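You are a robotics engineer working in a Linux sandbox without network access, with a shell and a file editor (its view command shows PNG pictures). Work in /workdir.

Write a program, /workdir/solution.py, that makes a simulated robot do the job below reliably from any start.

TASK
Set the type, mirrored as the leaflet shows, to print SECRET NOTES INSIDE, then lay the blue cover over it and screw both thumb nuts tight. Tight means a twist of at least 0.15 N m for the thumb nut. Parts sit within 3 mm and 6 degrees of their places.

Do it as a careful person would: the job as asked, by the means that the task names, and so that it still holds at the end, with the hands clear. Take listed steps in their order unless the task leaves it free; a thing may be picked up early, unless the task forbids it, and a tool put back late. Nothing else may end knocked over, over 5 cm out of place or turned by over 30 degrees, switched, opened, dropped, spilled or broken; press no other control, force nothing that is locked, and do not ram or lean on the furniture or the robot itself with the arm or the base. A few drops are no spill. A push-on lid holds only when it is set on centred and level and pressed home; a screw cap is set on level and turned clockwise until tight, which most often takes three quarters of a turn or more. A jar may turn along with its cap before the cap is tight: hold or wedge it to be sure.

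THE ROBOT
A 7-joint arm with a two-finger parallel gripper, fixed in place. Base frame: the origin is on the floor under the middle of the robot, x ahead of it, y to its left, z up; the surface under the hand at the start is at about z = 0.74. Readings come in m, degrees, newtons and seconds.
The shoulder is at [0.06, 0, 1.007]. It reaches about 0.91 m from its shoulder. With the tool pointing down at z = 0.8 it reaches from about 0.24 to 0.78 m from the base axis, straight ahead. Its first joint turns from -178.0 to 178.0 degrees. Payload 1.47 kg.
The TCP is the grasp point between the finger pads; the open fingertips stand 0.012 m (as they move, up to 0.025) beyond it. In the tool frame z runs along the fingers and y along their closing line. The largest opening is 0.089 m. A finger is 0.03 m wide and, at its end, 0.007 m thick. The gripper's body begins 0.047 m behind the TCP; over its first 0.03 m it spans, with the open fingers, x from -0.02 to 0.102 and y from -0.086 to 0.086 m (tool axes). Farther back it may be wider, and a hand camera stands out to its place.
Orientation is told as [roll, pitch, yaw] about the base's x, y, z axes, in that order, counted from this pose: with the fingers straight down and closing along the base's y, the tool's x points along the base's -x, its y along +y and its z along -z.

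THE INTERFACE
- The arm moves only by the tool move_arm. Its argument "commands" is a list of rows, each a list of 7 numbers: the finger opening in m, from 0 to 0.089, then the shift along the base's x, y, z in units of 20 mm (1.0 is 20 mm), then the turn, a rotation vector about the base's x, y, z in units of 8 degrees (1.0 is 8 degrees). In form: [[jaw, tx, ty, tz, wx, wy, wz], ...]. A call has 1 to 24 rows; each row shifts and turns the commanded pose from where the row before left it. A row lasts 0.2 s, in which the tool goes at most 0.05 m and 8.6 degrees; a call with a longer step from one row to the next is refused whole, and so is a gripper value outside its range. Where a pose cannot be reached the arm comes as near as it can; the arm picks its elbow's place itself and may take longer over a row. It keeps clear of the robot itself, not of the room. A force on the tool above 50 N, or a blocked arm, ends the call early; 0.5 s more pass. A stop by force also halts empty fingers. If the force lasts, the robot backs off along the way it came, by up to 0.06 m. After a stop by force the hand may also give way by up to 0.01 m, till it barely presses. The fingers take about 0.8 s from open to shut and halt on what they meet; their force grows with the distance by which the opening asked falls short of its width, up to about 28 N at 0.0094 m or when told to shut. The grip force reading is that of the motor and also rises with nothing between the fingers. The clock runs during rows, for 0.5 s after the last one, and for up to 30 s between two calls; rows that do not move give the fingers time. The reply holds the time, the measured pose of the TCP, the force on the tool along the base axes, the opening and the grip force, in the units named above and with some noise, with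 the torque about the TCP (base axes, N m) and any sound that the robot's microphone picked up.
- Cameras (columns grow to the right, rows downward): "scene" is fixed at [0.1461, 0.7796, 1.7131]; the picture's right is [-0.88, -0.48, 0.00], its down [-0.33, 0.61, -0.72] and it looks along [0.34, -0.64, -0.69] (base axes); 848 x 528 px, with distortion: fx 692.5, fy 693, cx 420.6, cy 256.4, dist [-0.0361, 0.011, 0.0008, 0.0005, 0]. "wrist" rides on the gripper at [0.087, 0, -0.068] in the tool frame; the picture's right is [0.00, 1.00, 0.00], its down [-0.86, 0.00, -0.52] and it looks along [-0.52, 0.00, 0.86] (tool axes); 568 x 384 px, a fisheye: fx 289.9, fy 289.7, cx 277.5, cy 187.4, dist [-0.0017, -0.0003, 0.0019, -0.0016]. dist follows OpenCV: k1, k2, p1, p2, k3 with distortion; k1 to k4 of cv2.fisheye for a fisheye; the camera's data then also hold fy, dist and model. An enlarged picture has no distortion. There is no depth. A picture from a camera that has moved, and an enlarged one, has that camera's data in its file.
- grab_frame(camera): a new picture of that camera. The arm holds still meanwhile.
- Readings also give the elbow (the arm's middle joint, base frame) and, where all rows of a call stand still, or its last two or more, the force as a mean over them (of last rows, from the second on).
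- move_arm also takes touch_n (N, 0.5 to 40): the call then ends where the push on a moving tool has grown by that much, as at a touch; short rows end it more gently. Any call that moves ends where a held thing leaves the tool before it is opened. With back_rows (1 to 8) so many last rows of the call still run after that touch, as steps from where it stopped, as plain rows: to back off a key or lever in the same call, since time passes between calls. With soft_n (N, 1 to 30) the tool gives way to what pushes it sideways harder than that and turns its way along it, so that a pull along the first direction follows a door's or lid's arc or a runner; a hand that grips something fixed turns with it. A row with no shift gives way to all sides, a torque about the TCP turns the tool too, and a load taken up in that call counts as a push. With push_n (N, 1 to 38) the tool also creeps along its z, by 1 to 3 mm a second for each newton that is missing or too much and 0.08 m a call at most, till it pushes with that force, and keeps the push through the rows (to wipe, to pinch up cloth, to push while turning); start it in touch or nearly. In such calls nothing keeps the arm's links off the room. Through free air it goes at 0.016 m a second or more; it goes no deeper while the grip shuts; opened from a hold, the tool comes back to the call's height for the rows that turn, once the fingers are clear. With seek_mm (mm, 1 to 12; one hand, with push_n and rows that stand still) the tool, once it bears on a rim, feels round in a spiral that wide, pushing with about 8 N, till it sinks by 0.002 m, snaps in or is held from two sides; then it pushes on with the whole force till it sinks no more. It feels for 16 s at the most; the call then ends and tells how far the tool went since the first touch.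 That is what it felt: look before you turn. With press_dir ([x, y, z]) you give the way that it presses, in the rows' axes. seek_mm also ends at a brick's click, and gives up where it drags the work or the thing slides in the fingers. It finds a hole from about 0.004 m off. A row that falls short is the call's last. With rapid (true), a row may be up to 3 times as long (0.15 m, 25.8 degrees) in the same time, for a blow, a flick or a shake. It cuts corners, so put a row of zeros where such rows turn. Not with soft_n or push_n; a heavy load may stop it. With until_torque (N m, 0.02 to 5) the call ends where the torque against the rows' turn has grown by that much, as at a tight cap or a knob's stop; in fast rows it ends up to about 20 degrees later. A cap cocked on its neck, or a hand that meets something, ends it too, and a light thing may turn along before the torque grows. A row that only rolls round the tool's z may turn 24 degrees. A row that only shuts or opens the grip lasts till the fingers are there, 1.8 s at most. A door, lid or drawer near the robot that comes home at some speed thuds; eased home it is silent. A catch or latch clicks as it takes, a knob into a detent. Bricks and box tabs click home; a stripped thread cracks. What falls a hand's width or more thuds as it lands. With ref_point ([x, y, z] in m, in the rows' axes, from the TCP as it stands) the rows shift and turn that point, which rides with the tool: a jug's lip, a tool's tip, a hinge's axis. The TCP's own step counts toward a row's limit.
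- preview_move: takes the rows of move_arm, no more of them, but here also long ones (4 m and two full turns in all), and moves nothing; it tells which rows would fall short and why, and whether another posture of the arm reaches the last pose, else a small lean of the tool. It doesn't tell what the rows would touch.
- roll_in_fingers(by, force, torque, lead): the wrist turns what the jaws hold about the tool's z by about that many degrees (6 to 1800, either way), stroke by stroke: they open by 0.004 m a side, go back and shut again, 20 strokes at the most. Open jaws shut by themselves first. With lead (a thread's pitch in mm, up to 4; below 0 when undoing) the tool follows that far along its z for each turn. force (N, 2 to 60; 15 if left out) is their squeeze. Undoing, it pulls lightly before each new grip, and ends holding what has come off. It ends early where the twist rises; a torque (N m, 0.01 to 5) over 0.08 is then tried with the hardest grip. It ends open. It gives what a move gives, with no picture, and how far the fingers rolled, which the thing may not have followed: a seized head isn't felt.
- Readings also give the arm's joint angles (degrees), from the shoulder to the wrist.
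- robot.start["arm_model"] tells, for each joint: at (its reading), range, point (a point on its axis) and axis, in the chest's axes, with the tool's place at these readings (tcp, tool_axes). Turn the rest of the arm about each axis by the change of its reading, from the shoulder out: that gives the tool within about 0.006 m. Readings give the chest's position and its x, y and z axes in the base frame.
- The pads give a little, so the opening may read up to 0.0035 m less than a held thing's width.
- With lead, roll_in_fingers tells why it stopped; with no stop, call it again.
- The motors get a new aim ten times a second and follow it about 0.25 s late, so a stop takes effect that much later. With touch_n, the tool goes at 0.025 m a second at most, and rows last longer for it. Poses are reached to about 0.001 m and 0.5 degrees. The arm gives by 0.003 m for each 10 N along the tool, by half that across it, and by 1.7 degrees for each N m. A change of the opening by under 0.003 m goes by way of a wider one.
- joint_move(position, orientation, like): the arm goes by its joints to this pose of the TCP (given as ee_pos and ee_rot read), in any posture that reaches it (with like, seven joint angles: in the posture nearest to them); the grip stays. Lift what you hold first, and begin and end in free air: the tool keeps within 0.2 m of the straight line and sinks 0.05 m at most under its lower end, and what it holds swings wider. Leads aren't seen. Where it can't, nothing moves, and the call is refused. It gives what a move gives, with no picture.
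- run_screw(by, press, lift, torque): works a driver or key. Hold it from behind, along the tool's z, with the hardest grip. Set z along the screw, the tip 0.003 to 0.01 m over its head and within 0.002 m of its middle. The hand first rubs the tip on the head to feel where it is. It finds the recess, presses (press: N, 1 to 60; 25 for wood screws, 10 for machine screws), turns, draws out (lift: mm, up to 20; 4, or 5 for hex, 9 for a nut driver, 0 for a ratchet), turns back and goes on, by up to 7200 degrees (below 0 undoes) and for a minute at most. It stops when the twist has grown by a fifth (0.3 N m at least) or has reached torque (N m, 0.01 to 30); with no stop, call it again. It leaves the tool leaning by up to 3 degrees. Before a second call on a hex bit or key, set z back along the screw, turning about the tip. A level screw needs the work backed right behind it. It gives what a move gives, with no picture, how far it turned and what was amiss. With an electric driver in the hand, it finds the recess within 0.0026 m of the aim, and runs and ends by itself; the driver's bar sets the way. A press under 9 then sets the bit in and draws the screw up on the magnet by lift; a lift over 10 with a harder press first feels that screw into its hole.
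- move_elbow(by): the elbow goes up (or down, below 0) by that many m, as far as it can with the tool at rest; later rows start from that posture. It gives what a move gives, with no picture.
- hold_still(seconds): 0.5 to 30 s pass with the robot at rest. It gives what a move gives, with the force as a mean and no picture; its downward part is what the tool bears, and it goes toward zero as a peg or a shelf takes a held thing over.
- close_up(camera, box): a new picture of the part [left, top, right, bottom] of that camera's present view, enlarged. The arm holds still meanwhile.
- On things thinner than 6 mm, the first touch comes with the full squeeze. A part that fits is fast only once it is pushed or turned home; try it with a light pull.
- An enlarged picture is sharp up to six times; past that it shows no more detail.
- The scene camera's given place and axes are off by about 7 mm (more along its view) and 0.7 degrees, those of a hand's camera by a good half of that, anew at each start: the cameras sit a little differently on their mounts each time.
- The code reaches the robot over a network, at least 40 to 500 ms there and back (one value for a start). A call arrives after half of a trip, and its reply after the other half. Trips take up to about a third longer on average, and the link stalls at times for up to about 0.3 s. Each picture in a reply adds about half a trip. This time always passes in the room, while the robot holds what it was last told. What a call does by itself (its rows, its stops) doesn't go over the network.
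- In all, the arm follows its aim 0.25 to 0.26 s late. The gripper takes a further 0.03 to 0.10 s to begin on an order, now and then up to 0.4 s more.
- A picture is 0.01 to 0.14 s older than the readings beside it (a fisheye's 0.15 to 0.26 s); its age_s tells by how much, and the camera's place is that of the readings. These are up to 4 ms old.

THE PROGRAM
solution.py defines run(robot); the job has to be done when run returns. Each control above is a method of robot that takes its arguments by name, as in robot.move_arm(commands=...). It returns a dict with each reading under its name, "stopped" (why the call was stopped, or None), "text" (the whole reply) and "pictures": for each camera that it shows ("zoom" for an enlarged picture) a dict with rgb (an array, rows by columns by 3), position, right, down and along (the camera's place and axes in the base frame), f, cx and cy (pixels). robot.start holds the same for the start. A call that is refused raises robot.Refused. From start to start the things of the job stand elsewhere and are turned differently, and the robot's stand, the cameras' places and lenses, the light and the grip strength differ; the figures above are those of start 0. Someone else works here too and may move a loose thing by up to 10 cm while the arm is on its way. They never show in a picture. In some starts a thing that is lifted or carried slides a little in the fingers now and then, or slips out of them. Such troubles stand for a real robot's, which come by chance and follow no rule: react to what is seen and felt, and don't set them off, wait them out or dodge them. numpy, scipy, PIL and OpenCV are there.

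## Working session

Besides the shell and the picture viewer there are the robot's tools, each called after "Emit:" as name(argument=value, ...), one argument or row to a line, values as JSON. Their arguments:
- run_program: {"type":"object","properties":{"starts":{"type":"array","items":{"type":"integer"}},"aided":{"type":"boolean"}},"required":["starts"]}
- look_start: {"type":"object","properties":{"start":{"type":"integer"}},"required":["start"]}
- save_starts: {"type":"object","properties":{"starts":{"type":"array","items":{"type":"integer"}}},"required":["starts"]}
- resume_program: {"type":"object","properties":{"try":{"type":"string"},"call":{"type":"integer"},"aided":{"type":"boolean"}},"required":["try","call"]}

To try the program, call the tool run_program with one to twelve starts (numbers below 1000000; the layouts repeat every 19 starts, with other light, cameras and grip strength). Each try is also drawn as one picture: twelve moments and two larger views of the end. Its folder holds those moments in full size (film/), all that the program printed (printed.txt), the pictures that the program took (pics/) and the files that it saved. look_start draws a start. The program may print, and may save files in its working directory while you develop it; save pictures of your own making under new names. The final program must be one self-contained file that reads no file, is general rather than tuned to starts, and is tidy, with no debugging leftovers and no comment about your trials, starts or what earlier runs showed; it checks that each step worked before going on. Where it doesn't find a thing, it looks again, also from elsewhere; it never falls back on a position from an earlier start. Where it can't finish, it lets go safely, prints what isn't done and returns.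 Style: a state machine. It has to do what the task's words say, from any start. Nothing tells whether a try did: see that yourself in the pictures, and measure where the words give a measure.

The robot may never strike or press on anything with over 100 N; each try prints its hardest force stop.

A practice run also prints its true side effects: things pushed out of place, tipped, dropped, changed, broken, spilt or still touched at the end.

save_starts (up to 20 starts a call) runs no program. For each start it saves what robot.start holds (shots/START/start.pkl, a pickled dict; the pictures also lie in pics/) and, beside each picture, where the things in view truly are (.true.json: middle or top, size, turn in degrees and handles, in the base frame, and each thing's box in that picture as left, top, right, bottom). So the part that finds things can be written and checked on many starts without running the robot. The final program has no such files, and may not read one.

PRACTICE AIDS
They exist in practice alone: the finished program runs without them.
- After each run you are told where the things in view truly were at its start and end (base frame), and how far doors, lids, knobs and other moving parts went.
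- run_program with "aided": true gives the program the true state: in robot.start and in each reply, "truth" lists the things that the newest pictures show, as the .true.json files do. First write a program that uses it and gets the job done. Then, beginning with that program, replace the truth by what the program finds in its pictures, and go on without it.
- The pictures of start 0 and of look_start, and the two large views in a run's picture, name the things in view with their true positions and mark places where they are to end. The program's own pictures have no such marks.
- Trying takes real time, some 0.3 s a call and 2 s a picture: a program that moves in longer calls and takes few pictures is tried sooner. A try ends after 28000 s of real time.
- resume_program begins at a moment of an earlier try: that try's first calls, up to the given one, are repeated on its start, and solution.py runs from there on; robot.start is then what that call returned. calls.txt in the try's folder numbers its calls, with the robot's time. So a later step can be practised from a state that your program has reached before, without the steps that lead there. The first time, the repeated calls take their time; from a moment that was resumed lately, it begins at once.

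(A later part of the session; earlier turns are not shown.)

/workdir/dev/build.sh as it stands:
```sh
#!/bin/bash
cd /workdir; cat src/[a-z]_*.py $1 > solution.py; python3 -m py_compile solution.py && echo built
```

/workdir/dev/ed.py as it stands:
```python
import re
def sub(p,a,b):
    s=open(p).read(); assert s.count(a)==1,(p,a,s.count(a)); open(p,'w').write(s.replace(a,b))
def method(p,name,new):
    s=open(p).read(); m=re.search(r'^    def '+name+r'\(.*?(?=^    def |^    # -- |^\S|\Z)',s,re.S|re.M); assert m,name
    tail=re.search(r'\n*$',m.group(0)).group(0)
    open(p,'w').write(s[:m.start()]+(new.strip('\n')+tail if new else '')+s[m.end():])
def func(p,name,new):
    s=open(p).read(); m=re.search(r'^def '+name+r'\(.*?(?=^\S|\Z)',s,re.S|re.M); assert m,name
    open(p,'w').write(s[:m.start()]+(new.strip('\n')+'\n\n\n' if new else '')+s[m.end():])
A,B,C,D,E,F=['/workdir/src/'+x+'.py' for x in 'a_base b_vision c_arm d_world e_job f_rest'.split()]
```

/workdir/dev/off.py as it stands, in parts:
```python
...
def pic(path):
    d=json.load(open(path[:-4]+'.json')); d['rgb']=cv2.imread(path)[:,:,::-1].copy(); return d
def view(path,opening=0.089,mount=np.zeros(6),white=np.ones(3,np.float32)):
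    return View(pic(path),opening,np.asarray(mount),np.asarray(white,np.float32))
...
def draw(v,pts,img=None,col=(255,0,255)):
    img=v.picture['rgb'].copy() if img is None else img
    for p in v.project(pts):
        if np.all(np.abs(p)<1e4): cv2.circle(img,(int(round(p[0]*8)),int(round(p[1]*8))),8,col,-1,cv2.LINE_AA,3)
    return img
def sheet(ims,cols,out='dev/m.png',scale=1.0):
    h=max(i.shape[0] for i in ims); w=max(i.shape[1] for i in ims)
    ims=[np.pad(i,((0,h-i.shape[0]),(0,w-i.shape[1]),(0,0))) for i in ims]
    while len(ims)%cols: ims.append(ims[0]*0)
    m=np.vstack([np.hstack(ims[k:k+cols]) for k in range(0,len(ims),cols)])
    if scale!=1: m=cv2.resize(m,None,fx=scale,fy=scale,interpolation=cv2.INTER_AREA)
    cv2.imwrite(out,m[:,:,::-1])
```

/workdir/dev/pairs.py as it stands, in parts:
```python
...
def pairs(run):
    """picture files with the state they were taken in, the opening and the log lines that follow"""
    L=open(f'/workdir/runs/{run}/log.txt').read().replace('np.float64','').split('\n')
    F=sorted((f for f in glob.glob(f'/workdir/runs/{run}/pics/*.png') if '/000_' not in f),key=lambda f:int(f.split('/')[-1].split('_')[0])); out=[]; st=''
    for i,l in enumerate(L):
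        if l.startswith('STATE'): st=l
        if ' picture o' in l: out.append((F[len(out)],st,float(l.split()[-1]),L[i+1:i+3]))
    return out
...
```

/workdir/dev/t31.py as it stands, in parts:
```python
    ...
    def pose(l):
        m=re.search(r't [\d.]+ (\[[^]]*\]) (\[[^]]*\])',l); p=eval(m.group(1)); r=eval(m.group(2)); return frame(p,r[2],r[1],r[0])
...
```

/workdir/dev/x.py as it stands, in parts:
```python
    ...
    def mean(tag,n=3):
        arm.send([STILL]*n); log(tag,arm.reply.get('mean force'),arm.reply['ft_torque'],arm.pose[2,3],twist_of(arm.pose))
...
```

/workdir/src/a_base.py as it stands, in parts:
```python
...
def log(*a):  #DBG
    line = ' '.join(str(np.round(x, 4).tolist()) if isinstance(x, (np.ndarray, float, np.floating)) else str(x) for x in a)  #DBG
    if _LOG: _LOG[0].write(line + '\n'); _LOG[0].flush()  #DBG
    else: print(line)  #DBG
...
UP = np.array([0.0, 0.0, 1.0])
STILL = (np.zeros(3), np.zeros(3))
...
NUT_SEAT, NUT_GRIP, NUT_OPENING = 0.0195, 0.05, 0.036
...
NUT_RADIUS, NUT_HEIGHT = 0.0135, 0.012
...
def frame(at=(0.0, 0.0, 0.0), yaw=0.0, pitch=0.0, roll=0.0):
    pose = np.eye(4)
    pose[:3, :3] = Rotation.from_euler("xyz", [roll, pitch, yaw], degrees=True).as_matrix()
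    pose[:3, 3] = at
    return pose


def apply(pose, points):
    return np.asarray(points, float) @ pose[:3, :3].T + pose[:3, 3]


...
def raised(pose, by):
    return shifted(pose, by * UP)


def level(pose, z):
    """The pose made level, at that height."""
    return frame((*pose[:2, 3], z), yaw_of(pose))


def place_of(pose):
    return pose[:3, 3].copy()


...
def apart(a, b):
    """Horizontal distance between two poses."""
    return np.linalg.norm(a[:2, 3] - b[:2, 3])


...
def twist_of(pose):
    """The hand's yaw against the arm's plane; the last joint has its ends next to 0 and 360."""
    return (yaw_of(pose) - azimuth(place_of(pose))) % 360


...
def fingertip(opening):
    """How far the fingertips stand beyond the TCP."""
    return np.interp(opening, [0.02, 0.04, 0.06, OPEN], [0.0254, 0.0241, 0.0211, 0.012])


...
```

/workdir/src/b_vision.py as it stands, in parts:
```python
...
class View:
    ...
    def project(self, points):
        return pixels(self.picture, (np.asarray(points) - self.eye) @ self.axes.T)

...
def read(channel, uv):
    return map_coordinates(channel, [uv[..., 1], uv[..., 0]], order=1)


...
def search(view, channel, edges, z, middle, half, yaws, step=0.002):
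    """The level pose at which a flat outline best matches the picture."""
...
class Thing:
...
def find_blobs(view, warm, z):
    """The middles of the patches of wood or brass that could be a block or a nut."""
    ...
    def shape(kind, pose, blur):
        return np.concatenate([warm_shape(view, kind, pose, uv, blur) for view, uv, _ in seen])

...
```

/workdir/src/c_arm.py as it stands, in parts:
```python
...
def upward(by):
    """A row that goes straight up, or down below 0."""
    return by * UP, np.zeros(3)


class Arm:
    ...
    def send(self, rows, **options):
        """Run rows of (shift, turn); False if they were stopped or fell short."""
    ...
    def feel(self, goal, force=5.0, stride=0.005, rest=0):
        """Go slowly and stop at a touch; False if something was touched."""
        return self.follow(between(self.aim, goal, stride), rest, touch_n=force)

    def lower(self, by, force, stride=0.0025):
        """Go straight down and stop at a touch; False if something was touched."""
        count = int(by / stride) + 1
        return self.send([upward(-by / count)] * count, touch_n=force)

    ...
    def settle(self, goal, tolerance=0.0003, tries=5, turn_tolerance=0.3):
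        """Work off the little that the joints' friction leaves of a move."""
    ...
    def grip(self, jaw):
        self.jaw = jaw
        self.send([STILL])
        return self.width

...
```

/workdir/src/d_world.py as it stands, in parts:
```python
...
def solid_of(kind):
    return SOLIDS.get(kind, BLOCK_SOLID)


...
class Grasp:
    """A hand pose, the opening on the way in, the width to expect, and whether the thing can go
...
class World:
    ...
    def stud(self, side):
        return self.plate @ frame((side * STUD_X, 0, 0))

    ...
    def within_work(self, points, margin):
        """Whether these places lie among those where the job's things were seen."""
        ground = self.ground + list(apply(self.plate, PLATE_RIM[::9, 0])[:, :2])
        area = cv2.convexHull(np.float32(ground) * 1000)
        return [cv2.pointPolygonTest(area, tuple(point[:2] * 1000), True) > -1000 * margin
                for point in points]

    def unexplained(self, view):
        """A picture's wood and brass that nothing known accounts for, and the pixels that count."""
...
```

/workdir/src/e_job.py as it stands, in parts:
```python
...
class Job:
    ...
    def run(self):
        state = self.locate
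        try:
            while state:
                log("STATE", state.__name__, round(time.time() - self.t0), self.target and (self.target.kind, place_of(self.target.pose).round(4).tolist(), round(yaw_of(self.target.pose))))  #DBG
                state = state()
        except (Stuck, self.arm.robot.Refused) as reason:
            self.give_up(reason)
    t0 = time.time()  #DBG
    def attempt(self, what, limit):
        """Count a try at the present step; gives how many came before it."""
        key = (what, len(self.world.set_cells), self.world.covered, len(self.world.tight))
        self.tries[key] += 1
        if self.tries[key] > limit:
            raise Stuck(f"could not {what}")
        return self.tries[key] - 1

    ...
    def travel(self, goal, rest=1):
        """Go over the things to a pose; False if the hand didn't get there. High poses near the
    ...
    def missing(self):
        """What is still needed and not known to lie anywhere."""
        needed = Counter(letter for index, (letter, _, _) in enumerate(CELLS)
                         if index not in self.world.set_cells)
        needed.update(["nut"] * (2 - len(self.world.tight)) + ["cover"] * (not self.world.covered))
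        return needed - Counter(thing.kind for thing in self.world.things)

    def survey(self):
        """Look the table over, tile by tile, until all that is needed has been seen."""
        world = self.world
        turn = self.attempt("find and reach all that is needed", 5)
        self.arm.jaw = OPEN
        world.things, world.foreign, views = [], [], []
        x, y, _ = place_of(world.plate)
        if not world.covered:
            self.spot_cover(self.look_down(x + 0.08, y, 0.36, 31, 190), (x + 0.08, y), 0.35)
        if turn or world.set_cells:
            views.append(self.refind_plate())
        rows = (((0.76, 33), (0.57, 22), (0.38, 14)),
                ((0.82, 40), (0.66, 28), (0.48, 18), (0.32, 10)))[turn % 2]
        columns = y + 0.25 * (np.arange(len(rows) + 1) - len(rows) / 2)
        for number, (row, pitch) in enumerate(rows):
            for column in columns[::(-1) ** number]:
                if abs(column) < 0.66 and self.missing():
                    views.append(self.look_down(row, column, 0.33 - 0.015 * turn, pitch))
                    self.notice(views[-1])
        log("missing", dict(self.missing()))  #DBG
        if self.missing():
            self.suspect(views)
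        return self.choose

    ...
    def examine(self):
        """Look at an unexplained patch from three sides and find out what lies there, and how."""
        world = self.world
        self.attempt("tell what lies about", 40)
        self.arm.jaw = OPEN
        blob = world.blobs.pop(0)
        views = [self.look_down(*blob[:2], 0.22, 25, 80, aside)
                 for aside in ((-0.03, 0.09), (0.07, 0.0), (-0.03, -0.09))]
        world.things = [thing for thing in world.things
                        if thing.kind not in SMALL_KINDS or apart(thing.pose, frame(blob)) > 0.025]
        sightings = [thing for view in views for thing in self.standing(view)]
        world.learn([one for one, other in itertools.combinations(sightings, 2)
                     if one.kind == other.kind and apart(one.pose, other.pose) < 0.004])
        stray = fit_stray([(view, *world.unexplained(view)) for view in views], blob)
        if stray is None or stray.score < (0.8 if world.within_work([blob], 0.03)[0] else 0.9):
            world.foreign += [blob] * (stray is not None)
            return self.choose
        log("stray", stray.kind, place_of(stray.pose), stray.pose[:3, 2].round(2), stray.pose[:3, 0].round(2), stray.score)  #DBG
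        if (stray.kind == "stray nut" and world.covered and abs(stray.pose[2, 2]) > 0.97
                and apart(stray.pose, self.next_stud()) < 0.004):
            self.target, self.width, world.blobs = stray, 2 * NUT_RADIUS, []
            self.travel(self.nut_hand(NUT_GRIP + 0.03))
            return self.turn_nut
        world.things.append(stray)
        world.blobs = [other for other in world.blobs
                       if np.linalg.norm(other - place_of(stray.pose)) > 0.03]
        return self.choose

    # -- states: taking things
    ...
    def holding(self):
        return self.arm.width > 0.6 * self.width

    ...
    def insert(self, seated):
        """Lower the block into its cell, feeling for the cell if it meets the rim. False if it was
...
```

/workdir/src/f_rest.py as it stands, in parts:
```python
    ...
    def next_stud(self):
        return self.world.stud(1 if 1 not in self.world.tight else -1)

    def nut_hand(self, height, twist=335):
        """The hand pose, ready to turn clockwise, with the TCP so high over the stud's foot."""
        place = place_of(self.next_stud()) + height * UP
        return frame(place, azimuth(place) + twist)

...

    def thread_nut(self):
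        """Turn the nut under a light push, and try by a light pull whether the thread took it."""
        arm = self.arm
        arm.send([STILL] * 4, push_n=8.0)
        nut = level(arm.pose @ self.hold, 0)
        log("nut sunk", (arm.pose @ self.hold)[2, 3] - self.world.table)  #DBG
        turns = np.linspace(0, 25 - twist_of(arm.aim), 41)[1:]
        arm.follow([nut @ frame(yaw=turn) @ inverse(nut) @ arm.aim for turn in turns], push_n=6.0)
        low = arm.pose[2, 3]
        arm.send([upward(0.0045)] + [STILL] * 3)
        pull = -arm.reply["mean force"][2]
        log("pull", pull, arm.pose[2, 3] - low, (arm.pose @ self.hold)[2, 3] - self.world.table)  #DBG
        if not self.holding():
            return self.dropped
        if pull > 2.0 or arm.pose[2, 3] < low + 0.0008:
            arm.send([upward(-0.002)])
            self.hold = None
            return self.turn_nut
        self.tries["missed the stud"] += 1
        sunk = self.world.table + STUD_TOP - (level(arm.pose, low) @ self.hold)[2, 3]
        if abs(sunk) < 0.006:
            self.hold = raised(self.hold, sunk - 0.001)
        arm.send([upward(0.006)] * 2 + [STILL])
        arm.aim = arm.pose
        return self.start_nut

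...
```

View /workdir/runs/034_start12/film.png

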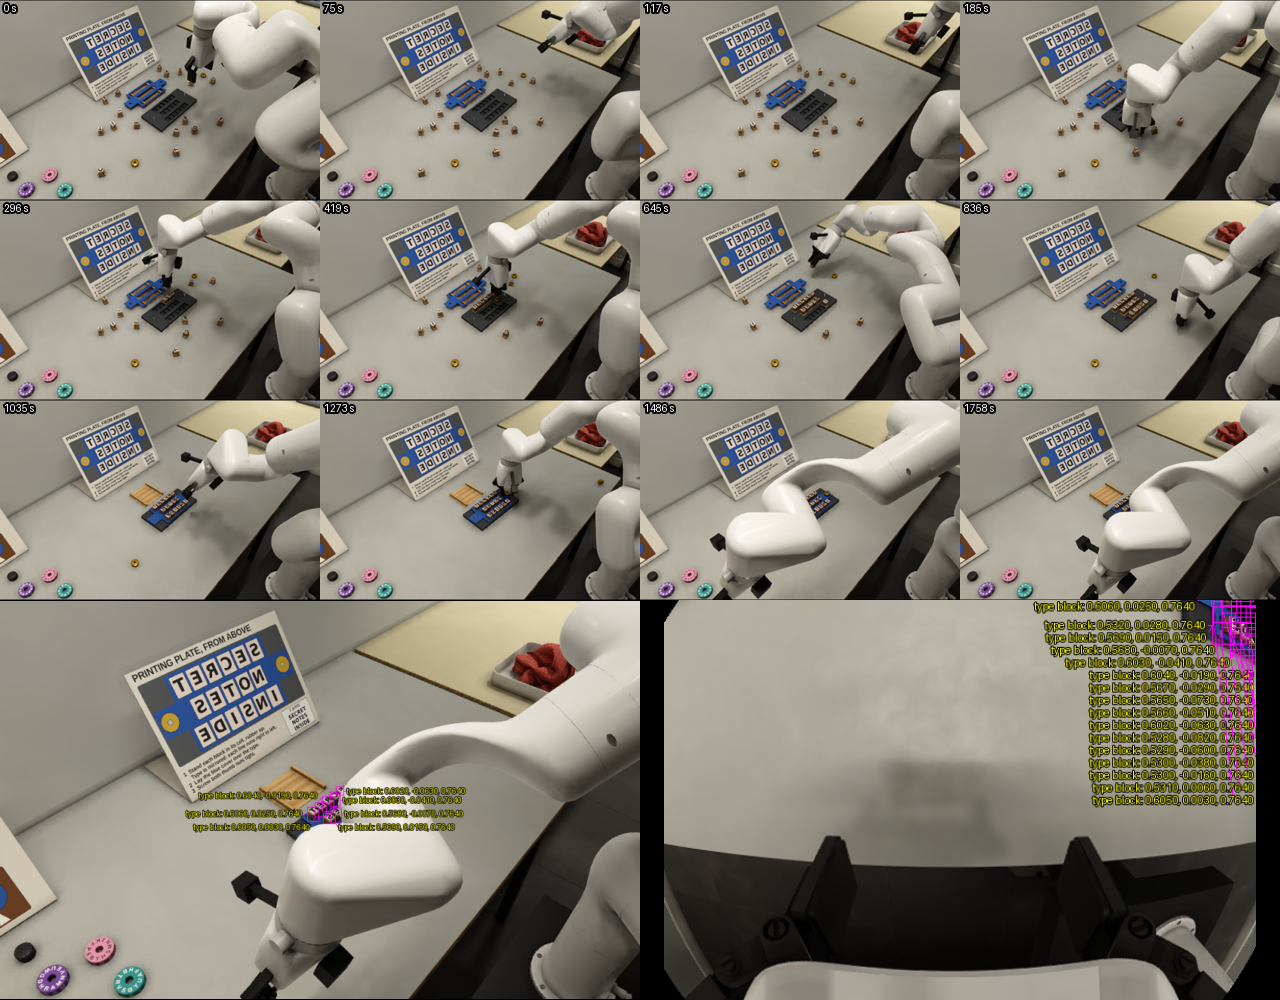

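```bash
cd /workdir && cat > dev/t80.py <<'EOF'
import sys; sys.path.insert(0,'dev')
from off import *; from pairs import *
run='034_start12'
f=sorted(glob.glob(f'runs/{run}/pics/000_*scene*.png')); print(f)
im=cv2.imread(f'runs/{run}/film/09_1273s.png'); print(im.shape)
d=pic(f[0]) if f else None
h,w=im.shape[:2]
u,v=280/320*848,82/200*528
ray=np.array(d['right'])*(u-d['cx'])/d['f']+np.array(d['down'])*(v-d['cy'])/d['f']+np.array(d['along'])
p=np.array(d['position']); P=p+ray*(0.753-p[2])/ray[2]; print(P)
mm,wh=cal(run); ims=[]
for p in pairs(run):
    if 'survey' in p[1] and int(p[0].split('/')[-1].split('_')[0])>100:
        v=view(p[0],p[2],mm,wh); uv=v.project(P)
        if 20<uv[0]<v.grey.shape[1]-20 and 20<uv[1]<v.grey.shape[0]-20:
            ims.append(cv2.resize(draw(v,[P+[0,0.03,0]]),(400,400))); print(p[0],uv)
sheet(ims[:6],3)
EOF
python3 dev/t80.py
```

```text
['runs/034_start12/pics/000_scene.png']
(400, 640, 3)
[ 0.28469652 -0.51627936  0.753     ]
/workdir/runs/034_start12/pics/839_zoom.png [428.23333629 408.63367012]
/workdir/runs/034_start12/pics/931_zoom.png [269.85895247 325.17612523]
/workdir/runs/034_start12/pics/966_zoom.png [445.70953886 423.27400096]
/workdir/runs/034_start12/pics/1049_zoom.png [268.04805139 335.88482521]
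/workdir/runs/034_start12/pics/1084_zoom.png [460.1518514  440.25795289]
```

View /workdir/dev/m.png

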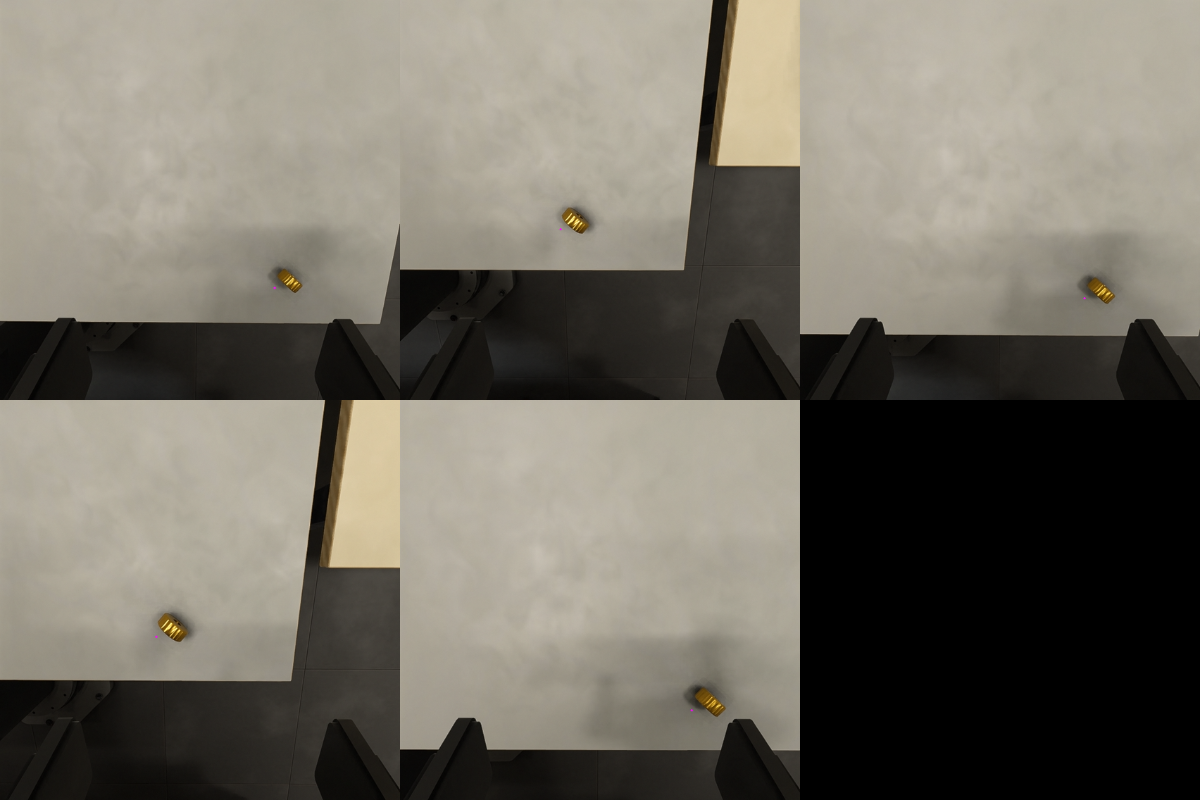

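```bash
cd /workdir && cat > dev/t81.py <<'EOF'
import sys; sys.path.insert(0,'dev')
from off import *; from pairs import *
ims=[]
for run in ('034_start28','034_start2'):
    mm,wh=cal(run); P=[p for p in pairs(run) if 'examine' in p[1] and "'nut'" in p[1]]
    for p in P[3:6]:
        v=view(p[0],p[2],mm,wh); warm=np.clip((v.warmth-0.1)/0.12,0,1)
        a=v.picture['rgb']; h=a.shape[0]; c=slice(h//4,3*h//4)
        ims+=[cv2.resize(a[c,c],(200,200)),cv2.resize(np.uint8(warm[c,c]*255),(200,200))[...,None].repeat(3,2)]
sheet(ims,6)
EOF
python3 dev/t81.py
```

```text
(no output)
```

View /workdir/dev/m.png

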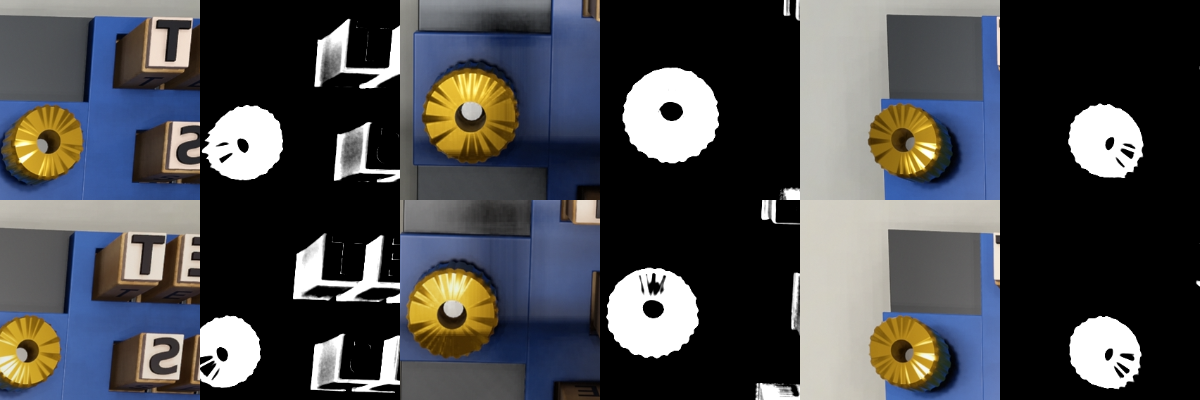

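```bash
cd /workdir && cat > dev/e3.py <<'EOF'
import sys; sys.path.insert(0,'dev')
from ed import *
method(E,'suspect','''
    def suspect(self, views, beyond=0.2):
        """Note the patches of wood or brass that nothing known explains, up to so far beyond the
        work, the nearest first."""
        world = self.world
        for view in views:
            for blob in find_blobs(view, world.unexplained(view)[0], world.table + 0.015):
                new = all(np.linalg.norm(blob - old) > 0.025 for old in world.blobs + world.foreign)
                if new and world.within_work([blob], beyond)[0]:
                    world.blobs.append(blob)
        world.blobs.sort(key=lambda blob: apart(frame(blob), world.plate))
        log("blobs", np.array(world.blobs))  #DBG
''')
sub(E,'''        if self.missing():
            self.suspect(views)
''','''        if self.missing():
            self.suspect(views, 0.2 + 0.15 * turn)
''')
sub(E,'''        if (stray.kind == "stray nut" and world.covered and abs(stray.pose[2, 2]) > 0.97
                and apart(stray.pose, self.next_stud()) < 0.004):
            self.target, self.width, world.blobs = stray, 2 * NUT_RADIUS, []
            self.travel(self.nut_hand(NUT_GRIP + 0.03))
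            return self.turn_nut
        world.things.append(stray)
        world.blobs = [other for other in world.blobs
                       if np.linalg.norm(other - place_of(stray.pose)) > 0.03]
        return self.choose
''','''        middle = frame(apply(stray.pose, solid_of(stray.kind)).mean(0))
        world.blobs = [other for other in world.blobs
                       if apart(frame(other), middle) > 0.03 and world.within_work([other], 0.2)[0]]
        if world.covered and apart(middle, self.next_stud()) < 0.008:
            self.target = Thing("nut", level(self.next_stud(), middle[2, 3] - NUT_HEIGHT / 2))
            return self.regain_nut
        if all(apart(middle, world.stud(side)) > 0.008 for side in world.tight):
            world.things.append(stray)
        return self.choose
''')
sub(F,'''    def thread_nut(self):
''','''    def regain_nut(self):
        """Take hold of a nut that was left on its stud, whether or not the thread has it."""
        arm = self.arm
        self.attempt("take the nut on its stud", 4)
        height = self.target.pose[2, 3] - self.world.table
        self.width, self.hold = 2 * NUT_RADIUS, frame(-fingertip(2 * NUT_RADIUS) * UP)
        across = min(twist_of(self.next_stud()) % 180 + 180, 335)
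        self.grasp = Grasp(self.nut_hand(height - self.hold[2, 3], across), 0.045, self.width, True)
        arm.jaw = self.grasp.opening
        if self.travel(raised(self.grasp.hand, 0.03)) and arm.feel(self.grasp.hand, 3.0):
            arm.settle(self.grasp.hand, 0.0004, 3)
        arm.grip(0.0)
        if not self.holding():
            return self.dropped
        return self.thread_nut if height > NUT_SEAT + 0.005 else self.turn_nut

    def thread_nut(self):
''')
sub(F,'''        low = arm.pose[2, 3]
        arm.send([upward(0.0045)] + [STILL] * 3)
        pull = -arm.reply["mean force"][2]
        log("pull", pull, arm.pose[2, 3] - low, (arm.pose @ self.hold)[2, 3] - self.world.table)  #DBG
        if not self.holding():
            return self.dropped
        if pull > 2.0 or arm.pose[2, 3] < low + 0.0008:
            arm.send([upward(-0.002)])
            self.hold = None
            return self.turn_nut
''','''        low = arm.pose[2, 3]
        for by in (0.0045, 0.0015, 0.0015, 0.0015):
            arm.send([upward(by)] + [STILL] * 3)
            log("pull", -arm.reply["mean force"][2], arm.pose[2, 3] - low, (arm.pose @ self.hold)[2, 3] - self.world.table)  #DBG
            if not self.holding():
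                return self.dropped
            if arm.reply["mean force"][2] < -2.5:
                arm.send([upward(-0.002)])
                self.hold = None
                return self.turn_nut
''')
sub(E,'''        except (Stuck, self.arm.robot.Refused) as reason:
''','''        except (Stuck, self.arm.robot.Refused, ValueError, cv2.error) as reason:
            import traceback; log(traceback.format_exc())  #DBG
''')
EOF
python3 dev/e3.py && python3 dev/final.py && sed -n '/def thread_nut/,/def straddle/p' src/f_rest.py
```

```text
2095 lines; over 100: 0
undefined set()
    def thread_nut(self):
        """Turn the nut under a light push, and try by a light pull whether the thread took it."""
        arm = self.arm
        arm.send([STILL] * 4, push_n=8.0)
        nut = level(arm.pose @ self.hold, 0)
        log("nut sunk", (arm.pose @ self.hold)[2, 3] - self.world.table)  #DBG
        turns = np.linspace(0, 25 - twist_of(arm.aim), 41)[1:]
        arm.follow([nut @ frame(yaw=turn) @ inverse(nut) @ arm.aim for turn in turns], push_n=6.0)
        low = arm.pose[2, 3]
        for by in (0.0045, 0.0015, 0.0015, 0.0015):
            arm.send([upward(by)] + [STILL] * 3)
            log("pull", -arm.reply["mean force"][2], arm.pose[2, 3] - low, (arm.pose @ self.hold)[2, 3] - self.world.table)  #DBG
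            if not self.holding():
                return self.dropped
            if arm.reply["mean force"][2] < -2.5:
                arm.send([upward(-0.002)])
                self.hold = None
                return self.turn_nut
        self.tries["missed the stud"] += 1
        sunk = self.world.table + STUD_TOP - (level(arm.pose, low) @ self.hold)[2, 3]
        if abs(sunk) < 0.006:
            self.hold = raised(self.hold, sunk - 0.001)
        arm.send([upward(0.006)] * 2 + [STILL])
        arm.aim = arm.pose
        return self.start_nut

    def straddle(self, twist):
```

```bash
cd /workdir && cat > dev/miss.py <<'EOF'
"""print the log of takes that were followed by look_around"""
import sys,re
for run in sys.argv[1:]:
    parts=re.split(r'^(?=STATE)',open(f'/workdir/runs/{run}/log.txt').read().replace('np.float64',''),flags=re.M)
    for i,p in enumerate(parts[:-1]):
        if p.startswith('STATE take') and parts[i+1].startswith('STATE look_around') and 'stray' not in p[:40]:
            print('==',run,p.split('\n')[0][11:])
            L=p.strip().split('\n')[1:]
            for l in L[:2]+L[-3:-2]: print('  ',re.sub(r' q \[[^]]*\]| Tz \S+| t \S+','',l).strip()[:170])
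            seen=re.findall(r"\('(\w+)', (\S+), (\S+), \((\S+)\)",''.join(parts[i+1:i+4]))
            x,y=eval(re.search(r'\[[^]]*\]',p).group(0))[:2]
            print('   then',[s for s in seen if abs(float(s[1])-x)<0.12 and abs(float(s[2])-y)<0.12 and s[0]==p.split("'")[1]][:2])
EOF
python3 dev/miss.py 034_start28 034_start12 034_start16 034_start2
```

```text
== 034_start28 300 ('D', [0.6679, 0.0803, 0.7404], 105)
   grasp [0.669, 0.0765, 0.7784] 104.9212 -0.0 True None 0.0194 0.0334
   #147 [0.669, 0.0773, 0.7787] [-0.3, -0.1, 104.9] e [0.0, 0.9, -1.6] F [-1.2, 0.9, 0.0] w 0.0327
   #148 [0.669, 0.0775, 0.7797] [-0.3, -0.1, 105.0] e [0.0, 1.1, -0.6] F [-1.2, 0.5, 0.3] w 0.0
   then [('D', '0.7446', '0.1159', '105.4'), ('D', '0.7443', '0.1149', '105.2')]
== 034_start12 616 ('N', [0.733, -0.182, 0.7407], 98)
   grasp [0.7336, -0.186, 0.7787] 97.9939 -0.0 True None 0.0194 0.0334
   #353 [0.7334, -0.1876, 0.7801] [0.2, -0.1, 97.7] e [-0.2, -1.6, -0.6] F [0.2, -0.1, 0.6] w 0.0329
   #355 [0.7341, -0.1867, 0.7794] [0.2, -0.1, 98.2] e [0.4, -1.7, -0.5] F [0.2, 0.1, -0.6] w 0.0
   then [('N', '0.8222', '-0.2005', '98.1'), ('N', '0.8223', '-0.2008', '97.9')]
== 034_start16 304 ('C', [0.7823, 0.1916, 0.7398], -178)
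   grasp [0.7829, 0.1916, 0.7788] -178.083 15.0 False None 0.0194 0.0334
   #132 [0.7833, 0.1918, 0.7812] [-0.1, 14.9, -178.5] e [0.4, 0.2, 0.5] F [-0.6, -0.1, 0.2] w 0.0329
   #135 [0.783, 0.1919, 0.7792] [-0.1, 15.0, -177.9] e [0.3, 0.6, 0.5] F [0.1, 0.9, 0.4] w 0.0
   then [('C', '0.7697', '0.1409', '-178.7'), ('C', '0.769', '0.1397', '179.0')]
== 034_start16 854 ('S', [0.86, 0.165, 0.7398], -72)
   grasp [0.8505, 0.1671, 0.7772] 167.5305 55.0 False None 0.0156 0.0346
   #397 [0.8163, 0.1507, 0.8289] [-0.2, 55.0, 165.4] e [0.0, 0.0, 0.0] F [-0.2, -0.1, -0.2] w 0.0347 out of reach, approached as far as the arm can: row 5 (row 5: the arm is
   #397 [0.8163, 0.1507, 0.8289] [-0.2, 55.0, 165.4] e [0.0, 0.0, 0.0] F [-0.2, -0.1, -0.2] w 0.0347 out of reach, approached as far as the arm can: row 5 (row 5: the arm is
   then [('S', '0.8598', '0.1651', '-71.6'), ('S', '0.8599', '0.165', '-71.7')]
```

```bash
cd /workdir && grep -vE '^(in cell|type |plate|stray fits|seen)' runs/034_start16/log.txt | grep -B14 -A28 '#397 ' | sed -E 's/ e \[[^]]*\] F \[[^]]*\] Tz \S+//' | cut -c1-250
```

```text
   #389 t 853.7 [0.5336, -0.0999, 0.7892] [-0.2, 0.9, -90.0] w 0.0189 q [-51, 25, 40, 124, -24, 40, -86] the tool went since the first touch: [-0.0002, 0.0, -0.0066] stopped in row 3: it sank and bears again, or is held from two sides; the commanded 
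seek [0.6006, 0.585, 0.5639]
   #390 t 855.1 [0.5336, -0.1, 0.7892] [-0.2, 0.9, -90.0] w 0.0227 q [-51, 25, 40, 124, -24, 40, -86]
   #391 t 857.0 [0.5331, -0.0998, 0.8007] [-0.2, 0.8, -89.9] w 0.0227 q [-52, 23, 41, 124, -22, 41, -87]
   #392 t 858.4 [0.5325, -0.0993, 0.8337] [-0.2, 0.9, -90.0] w 0.0227 q [-55, 18, 44, 123, -17, 45, -90]
STATE check_block 845 ('N', [0.5336, -0.1019, 0.7478], -90)
   #393 picture off [0.3, -0.1, 0.1] opening 0.0227
STATE choose 847 ('N', [0.5336, -0.1019, 0.7478], -90)
STATE fetch 847 ('S', [0.8598, 0.1653, 0.7398], -74)
   #394 t 865.4 [0.7769, 0.1392, 0.8426] [0.2, 55.0, 164.3] w 0.0347 q [2, 69, 47, 68, 66, -58, -78]
   #395 t 867.4 [0.8136, 0.1528, 0.8409] [0.1, 55.0, 165.1] w 0.0347 q [17, 82, 42, 26, 84, -50, -105] out of reach, approached as far as the arm can: row 2 (row 2: the arm is stretched; short by 0.04 m and 1.0 degrees)
   #396 picture off [-0.2, -0.1, 0.0] opening 0.0347
STATE take 854 ('S', [0.86, 0.165, 0.7398], -72)
grasp [0.8505, 0.1671, 0.7772] 167.5305 55.0 False None 0.0156 0.0346
   #397 t 870.6 [0.8163, 0.1507, 0.8289] [-0.2, 55.0, 165.4] w 0.0347 q [18, 84, 41, 24, 85, -49, -106] out of reach, approached as far as the arm can: row 5 (row 5: the arm is stretched; short by 0.003 m and 0.0 degrees)
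   #398 t 871.8 [0.8165, 0.1503, 0.8294] [-0.1, 55.1, 165.4] w 0.0347 q [17, 84, 41, 24, 85, -49, -106]
   #399 t 873.2 [0.8165, 0.15, 0.8344] [0.0, 55.0, 165.5] w 0.0347 q [16, 80, 37, 30, 87, -48, -102]
STATE look_around 857 ('S', [0.86, 0.165, 0.7398], -72)
   #400 t 876.3 [0.5421, -0.0027, 1.029] [0.3, 0.2, -179.9] w 0.0888 q [-29, 47, 67, 61, 137, -94, -154]
   #401 t 877.9 [0.5427, -0.0022, 1.0289] [0.3, 0.0, -179.9] w 0.0888 q [-21, 40, 45, 59, 153, -90, -164] out of reach, approached as far as the arm can: row 1
   #402 t 882.8 [0.5404, -0.0001, 1.0299] [0.0, -0.1, 179.9] w 0.0888 q [-3, 0, 3, 106, 0, 74, 0]
   #403 t 883.9 [0.5404, -0.0001, 1.0297] [0.0, -0.1, 179.9] w 0.0888 q [-3, 0, 3, 106, 0, 74, 0]
   #404 t 887.3 [0.7907, 0.2658, 0.9723] [0.0, 25.0, 179.8] w 0.0888 q [21, 50, 3, 50, -14, 57, 28]
   #405 picture off [0.1, -0.2, -0.4] opening 0.0888
   #406 t 890.7 [0.551, 0.1855, 0.9723] [-0.1, 24.9, -179.6] w 0.0888 q [20, -4, 3, 128, -17, 33, 35]
   #407 t 893.7 [0.4675, -0.07, 0.9623] [-0.2, 39.7, -180.0] w 0.0888 q [-19, -30, 13, 160, 49, 13, -50]
   #408 t 894.9 [0.4675, -0.0699, 0.9623] [0.2, 40.1, -179.7] w 0.0888 q [-18, -30, 13, 161, 49, 12, -50]
   #409 t 896.5 [0.4675, -0.0699, 0.9622] [0.2, 40.1, -179.7] w 0.0888 q [-18, -30, 13, 161, 49, 12, -50]
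   #410 picture off [-0.3, 0.0, -0.0] opening 0.0888
blobs [[0.8579, 0.1732, 0.7548]]
STATE choose 882 ('S', [0.86, 0.165, 0.7398], -72)
STATE examine 882 ('S', [0.86, 0.165, 0.7398], -72)
   #411 t 907.8 [0.548, 0.1902, 0.9101] [-0.2, 25.0, -179.5] w 0.0888 q [-2, 2, 25, 133, -26, 24, 43]
   #412 t 909.0 [0.5478, 0.1901, 0.9098] [-0.2, 25.0, -179.5] w 0.0888 q [-2, 2, 25, 133, -25, 23, 43]
   #413 t 911.6 [0.7584, 0.2619, 0.8625] [0.2, 25.1, -179.9] w 0.0888 q [10, 48, 18, 74, -35, 40, 43]
   #414 picture off [-0.3, 0.0, -0.2] opening 0.0888
   #415 t 914.4 [0.7895, 0.1592, 0.8617] [0.2, 25.0, -179.9] w 0.0888 q [0, 48, 19, 76, -32, 37, 32]
   #416 picture off [-0.1, 0.7, 0.1] opening 0.0888
   #417 t 917.2 [0.7586, 0.0837, 0.8621] [0.0, 24.9, 180.0] w 0.0888 q [-10, 39, 20, 91, -30, 30, 27]
   #418 picture off [-0.0, -0.1, 0.2] opening 0.0888
STATE choose 899 ('S', [0.86, 0.165, 0.7398], -72)
STATE fetch 899 ('S', [0.8599, 0.165, 0.7398], -72)
   #419 t 921.7 [0.8477, 0.1703, 0.8455] [0.0, 64.9, 168.5] w 0.0351 q [45, 70, -57, 73, -58, -5, 116]
```

```bash
cd /workdir && cat > dev/x12.py <<'EOF'

# dev: walk through the rare nut branches
def _rare():
    done = set()
    def once(key):
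        new = key not in done; done.add(key); return new
    def wrap_state(name, hook):
        orig = getattr(Job, name)
        def state(self):
            return hook(self) or orig(self)
        state.__name__ = name; setattr(Job, name, state)
    def thread_nut(self):
        arm = self.arm
        if not self.world.tight and once('miss'):
            log("SCATTER miss"); arm.send([upward(0.008), STILL]); arm.send([(np.array([0.0025, 0.002, 0]), np.zeros(3)), STILL]); arm.lower(0.012, 5.0, 0.001)
        elif not self.world.tight and once('n1'):
            log("SCATTER nut loose on stud"); arm.grip(0.036); return self.dropped
    def turn_nut(self):
        if self.world.tight and once('n2'):
            log("SCATTER nut threaded"); self.arm.grip(0.036); return self.dropped
    for f in (thread_nut, turn_nut): wrap_state(f.__name__, f)
_rare()
EOF
sh dev/build.sh dev/x12.py
```

```text
built
```

Emit:
run_program(
  starts=[28,2,12,7],
)

```text
start 28: the program ran to its end; ended at 1363 s after 810 calls; force stops 0; side effects: none; picture: runs/035_start28/film.png
truly, at the start (base frame, m): type block middle [0.44, 0.144, 0.756], turned -179.0 degrees; type block middle [0.564, -0.304, 0.756], turned -111.0 degrees; type block middle [0.339, 0.032, 0.756], turned 28.0 degrees; type block middle [0.592, -0.373, 0.756], turned -173.0 degrees; type block middle [0.391, -0.054, 0.756], turned -20.0 degrees; type block middle [0.418, 0.093, 0.756], turned 60.0 degrees; type block middle [0.416, 0.034, 0.756], turned 53.0 degrees; type block middle [0.733, -0.275, 0.756], turned 25.0 degrees; type block middle [0.638, 0.303, 0.756], turned -173.0 degrees; type block middle [0.452, 0.265, 0.756], turned -42.0 degrees; type block middle [0.424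, -0.162, 0.756], turned -21.0 degrees; type block middle [0.541, 0.11, 0.756], turned -58.0 degrees; type block middle [0.456, -0.267, 0.756], turned -52.0 degrees; type block middle [0.66, 0.256, 0.756], turned 139.0 degrees; type block middle [0.507, 0.289, 0.756], turned 76.0 degrees; type block middle [0.669, 0.081, 0.756], turned 105.0 degrees
truly, at the end (base frame, m): type block middle [0.552, -0.127, 0.764], turned -90.0 degrees; type block middle [0.552, -0.105, 0.764], turned -90.0 degrees; type block middle [0.551, -0.083, 0.764], turned -90.0 degrees; type block middle [0.551, -0.061, 0.764], turned -90.0 degrees; type block middle [0.477, -0.018, 0.764], turned -90.0 degrees; type block middle [0.551, -0.017, 0.764], turned -89.0 degrees; type block middle [0.515, -0.116, 0.764], turned -90.0 degrees; type block middle [0.515, -0.094, 0.764], turned 90.0 degrees; type block middle [0.514, -0.072, 0.764], turned -90.0 degrees; type block middle [0.514, -0.05, 0.764], turned -90.0 degrees; type block middle [0.477, -0.083, 0.764], turned -90.0 degrees; type block middle [0.478, -0.127, 0.764], turned 90.0 degrees; type block middle [0.478, -0.105, 0.764], turned 90.0 degrees; type block middle [0.514, -0.028, 0.764], turned -90.0 degrees; type block middle [0.477, -0.061, 0.764], turned -90.0 degrees; type block middle [0.477, -0.039, 0.764], turned -90.0 degrees
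The type is set, the cover lies on it and both thumb nuts are tight.

start 2: the program ran to its end; ended at 1504 s after 822 calls; force stops 0; side effects: none; picture: runs/035_start2/film.png
truly, at the start (base frame, m): type block middle [0.435, -0.256, 0.756], turned -33.0 degrees; type block middle [0.745, 0.042, 0.756], turned 71.0 degrees; type block middle [0.362, 0.422, 0.756], turned -45.0 degrees; type block middle [0.383, 0.039, 0.756], turned 155.0 degrees; type block middle [0.744, -0.01, 0.756], turned -126.0 degrees; type block middle [0.51, 0.283, 0.756], turned -49.0 degrees; type block middle [0.718, -0.11, 0.756], turned -131.0 degrees; type block middle [0.689, -0.21, 0.756], turned 9.0 degrees; type block middle [0.405, 0.181, 0.756], turned 130.0 degrees; type block middle [0.382, 0.278, 0.756], turned 163.0 degrees; type block middle [0.548, -0.091, 0.756], turned 88.0 degrees; type block middle [0.591, 0.236, 0.756], turned -61.0 degrees; type block middle [0.353, 0.088, 0.756], turned 165.0 degrees; type block middle [0.631, 0.439, 0.756], turned -58.0 degrees; type block middle [0.733, 0.25, 0.756], turned -171.0 degrees; type block middle [0.356, 0.215, 0.756], turned -3.0 degrees
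truly, at the end (base frame, m): type block middle [0.519, 0.124, 0.764], turned -90.0 degrees; type block middle [0.519, 0.102, 0.764], turned -90.0 degrees; type block middle [0.556, 0.069, 0.764], turned -90.0 degrees; type block middle [0.556, 0.091, 0.764], turned -90.0 degrees; type block middle [0.556, 0.047, 0.764], turned -90.0 degrees; type block middle [0.519, 0.08, 0.764], turned -90.0 degrees; type block middle [0.482, 0.047, 0.764], turned 90.0 degrees; type block middle [0.519, 0.058, 0.764], turned -90.0 degrees; type block middle [0.556, 0.135, 0.764], turned -90.0 degrees; type block middle [0.556, 0.113, 0.764], turned -90.0 degrees; type block middle [0.556, 0.025, 0.764], turned -90.0 degrees; type block middle [0.482, 0.025, 0.764], turned 90.0 degrees; type block middle [0.519, 0.036, 0.764], turned -90.0 degrees; type block middle [0.482, 0.069, 0.764], turned -90.0 degrees; type block middle [0.482, 0.091, 0.764], turned -90.0 degrees; type block middle [0.482, 0.113, 0.764], turned -90.0 degrees
The type is set, the cover lies on it and both thumb nuts are tight.

start 12: the program ran to its end; ended at 1455 s after 823 calls; force stops 0; side effects: none; picture: runs/035_start12/film.png
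truly, at the start (base frame, m): type block middle [0.804, 0.069, 0.756], turned -161.0 degrees; type block middle [0.603, -0.211, 0.756], turned 116.0 degrees; type block middle [0.542, 0.365, 0.756], turned 148.0 degrees; type block middle [0.696, -0.242, 0.756], turned 40.0 degrees; type block middle [0.37, -0.097, 0.756], turned 7.0 degrees; type block middle [0.686, 0.257, 0.756], turned 47.0 degrees; type block middle [0.478, -0.006, 0.756], turned -44.0 degrees; type block middle [0.536, -0.291, 0.756], turned -86.0 degrees; type block middle [0.408, 0.134, 0.756], turned -35.0 degrees; type block middle [0.466, 0.065, 0.756], turned -57.0 degrees; type block middle [0.792, -0.195, 0.756], turned -166.0 degrees; type block middle [0.701, 0.145, 0.756], turned 149.0 degrees; type block middle [0.733, -0.182, 0.756], turned -82.0 degrees; type block middle [0.81, 0.138, 0.756], turned 80.0 degrees; type block middle [0.669, 0.208, 0.756], turned 81.0 degrees; type block middle [0.42, 0.007, 0.756], turned 143.0 degrees
truly, at the end (base frame, m): type block middle [0.6, -0.074, 0.764], turned -90.0 degrees; type block middle [0.564, 0.003, 0.764], turned -91.0 degrees; type block middle [0.601, -0.03, 0.764], turned -90.0 degrees; type block middle [0.601, -0.009, 0.764], turned -90.0 degrees; type block middle [0.527, 0.036, 0.764], turned -91.0 degrees; type block middle [0.564, -0.019, 0.764], turned -90.0 degrees; type block middle [0.564, -0.063, 0.764], turned 90.0 degrees; type block middle [0.564, -0.041, 0.764], turned 90.0 degrees; type block middle [0.601, 0.035, 0.764], turned -90.0 degrees; type block middle [0.601, -0.052, 0.764], turned -90.0 degrees; type block middle [0.564, 0.024, 0.764], turned -90.0 degrees; type block middle [0.526, -0.074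, 0.764], turned -90.0 degrees; type block middle [0.527, -0.052, 0.764], turned 90.0 degrees; type block middle [0.527, -0.03, 0.764], turned -90.0 degrees; type block middle [0.527, -0.008, 0.764], turned -90.0 degrees; type block middle [0.527, 0.014, 0.764], turned -90.0 degrees
The type is set, the cover lies on it and both thumb nuts are tight.

start 7: the program ran to its end; ended at 1385 s after 802 calls; force stops 0; side effects: none; picture: runs/035_start7/film.png
truly, at the start (base frame, m): type block middle [0.739, -0.204, 0.756], turned -78.0 degrees; type block middle [0.406, 0.028, 0.756], turned 26.0 degrees; type block middle [0.524, 0.236, 0.756], turned 99.0 degrees; type block middle [0.675, -0.269, 0.756], turned 147.0 degrees; type block middle [0.756, -0.1, 0.756], turned -15.0 degrees; type block middle [0.631, 0.389, 0.756], turned -14.0 degrees; type block middle [0.475, 0.151, 0.756], turned -21.0 degrees; type block middle [0.788, -0.159, 0.756], turned -160.0 degrees; type block middle [0.629, 0.316, 0.756], turned -162.0 degrees; type block middle [0.58, 0.266, 0.756], turned -20.0 degrees; type block middle [0.45, 0.083, 0.756], turned -19.0 degrees; type block middle [0.577, 0.475, 0.756], turned 60.0 degrees; type block middle [0.504, -0.164, 0.756], turned -5.0 degrees; type block middle [0.444, 0.244, 0.756], turned -8.0 degrees; type block middle [0.523, 0.474, 0.756], turned -23.0 degrees; type block middle [0.629, 0.231, 0.756], turned -98.0 degrees
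truly, at the end (base frame, m): type block middle [0.527, 0.068, 0.764], turned -92.0 degrees; type block middle [0.601, 0.045, 0.764], turned -91.0 degrees; type block middle [0.601, 0.066, 0.764], turned -91.0 degrees; type block middle [0.602, 0.088, 0.764], turned -91.0 degrees; type block middle [0.565, 0.1, 0.764], turned -91.0 degrees; type block middle [0.564, 0.078, 0.764], turned -92.0 degrees; type block middle [0.563, 0.035, 0.764], turned 88.0 degrees; type block middle [0.564, 0.057, 0.764], turned -92.0 degrees; type block middle [0.603, 0.132, 0.764], turned -91.0 degrees; type block middle [0.602, 0.11, 0.764], turned -91.0 degrees; type block middle [0.6, 0.023, 0.764], turned -92.0 degrees; type block middle [0.526, 0.025, 0.764], turned 88.0 degrees; type block middle [0.527, 0.046, 0.764], turned 88.0 degrees; type block middle [0.566, 0.122, 0.764], turned -91.0 degrees; type block middle [0.528, 0.09, 0.764], turned 89.0 degrees; type block middle [0.528, 0.112, 0.764], turned -91.0 degrees
The type is set, the cover lies on it and both thumb nuts are tight.
```

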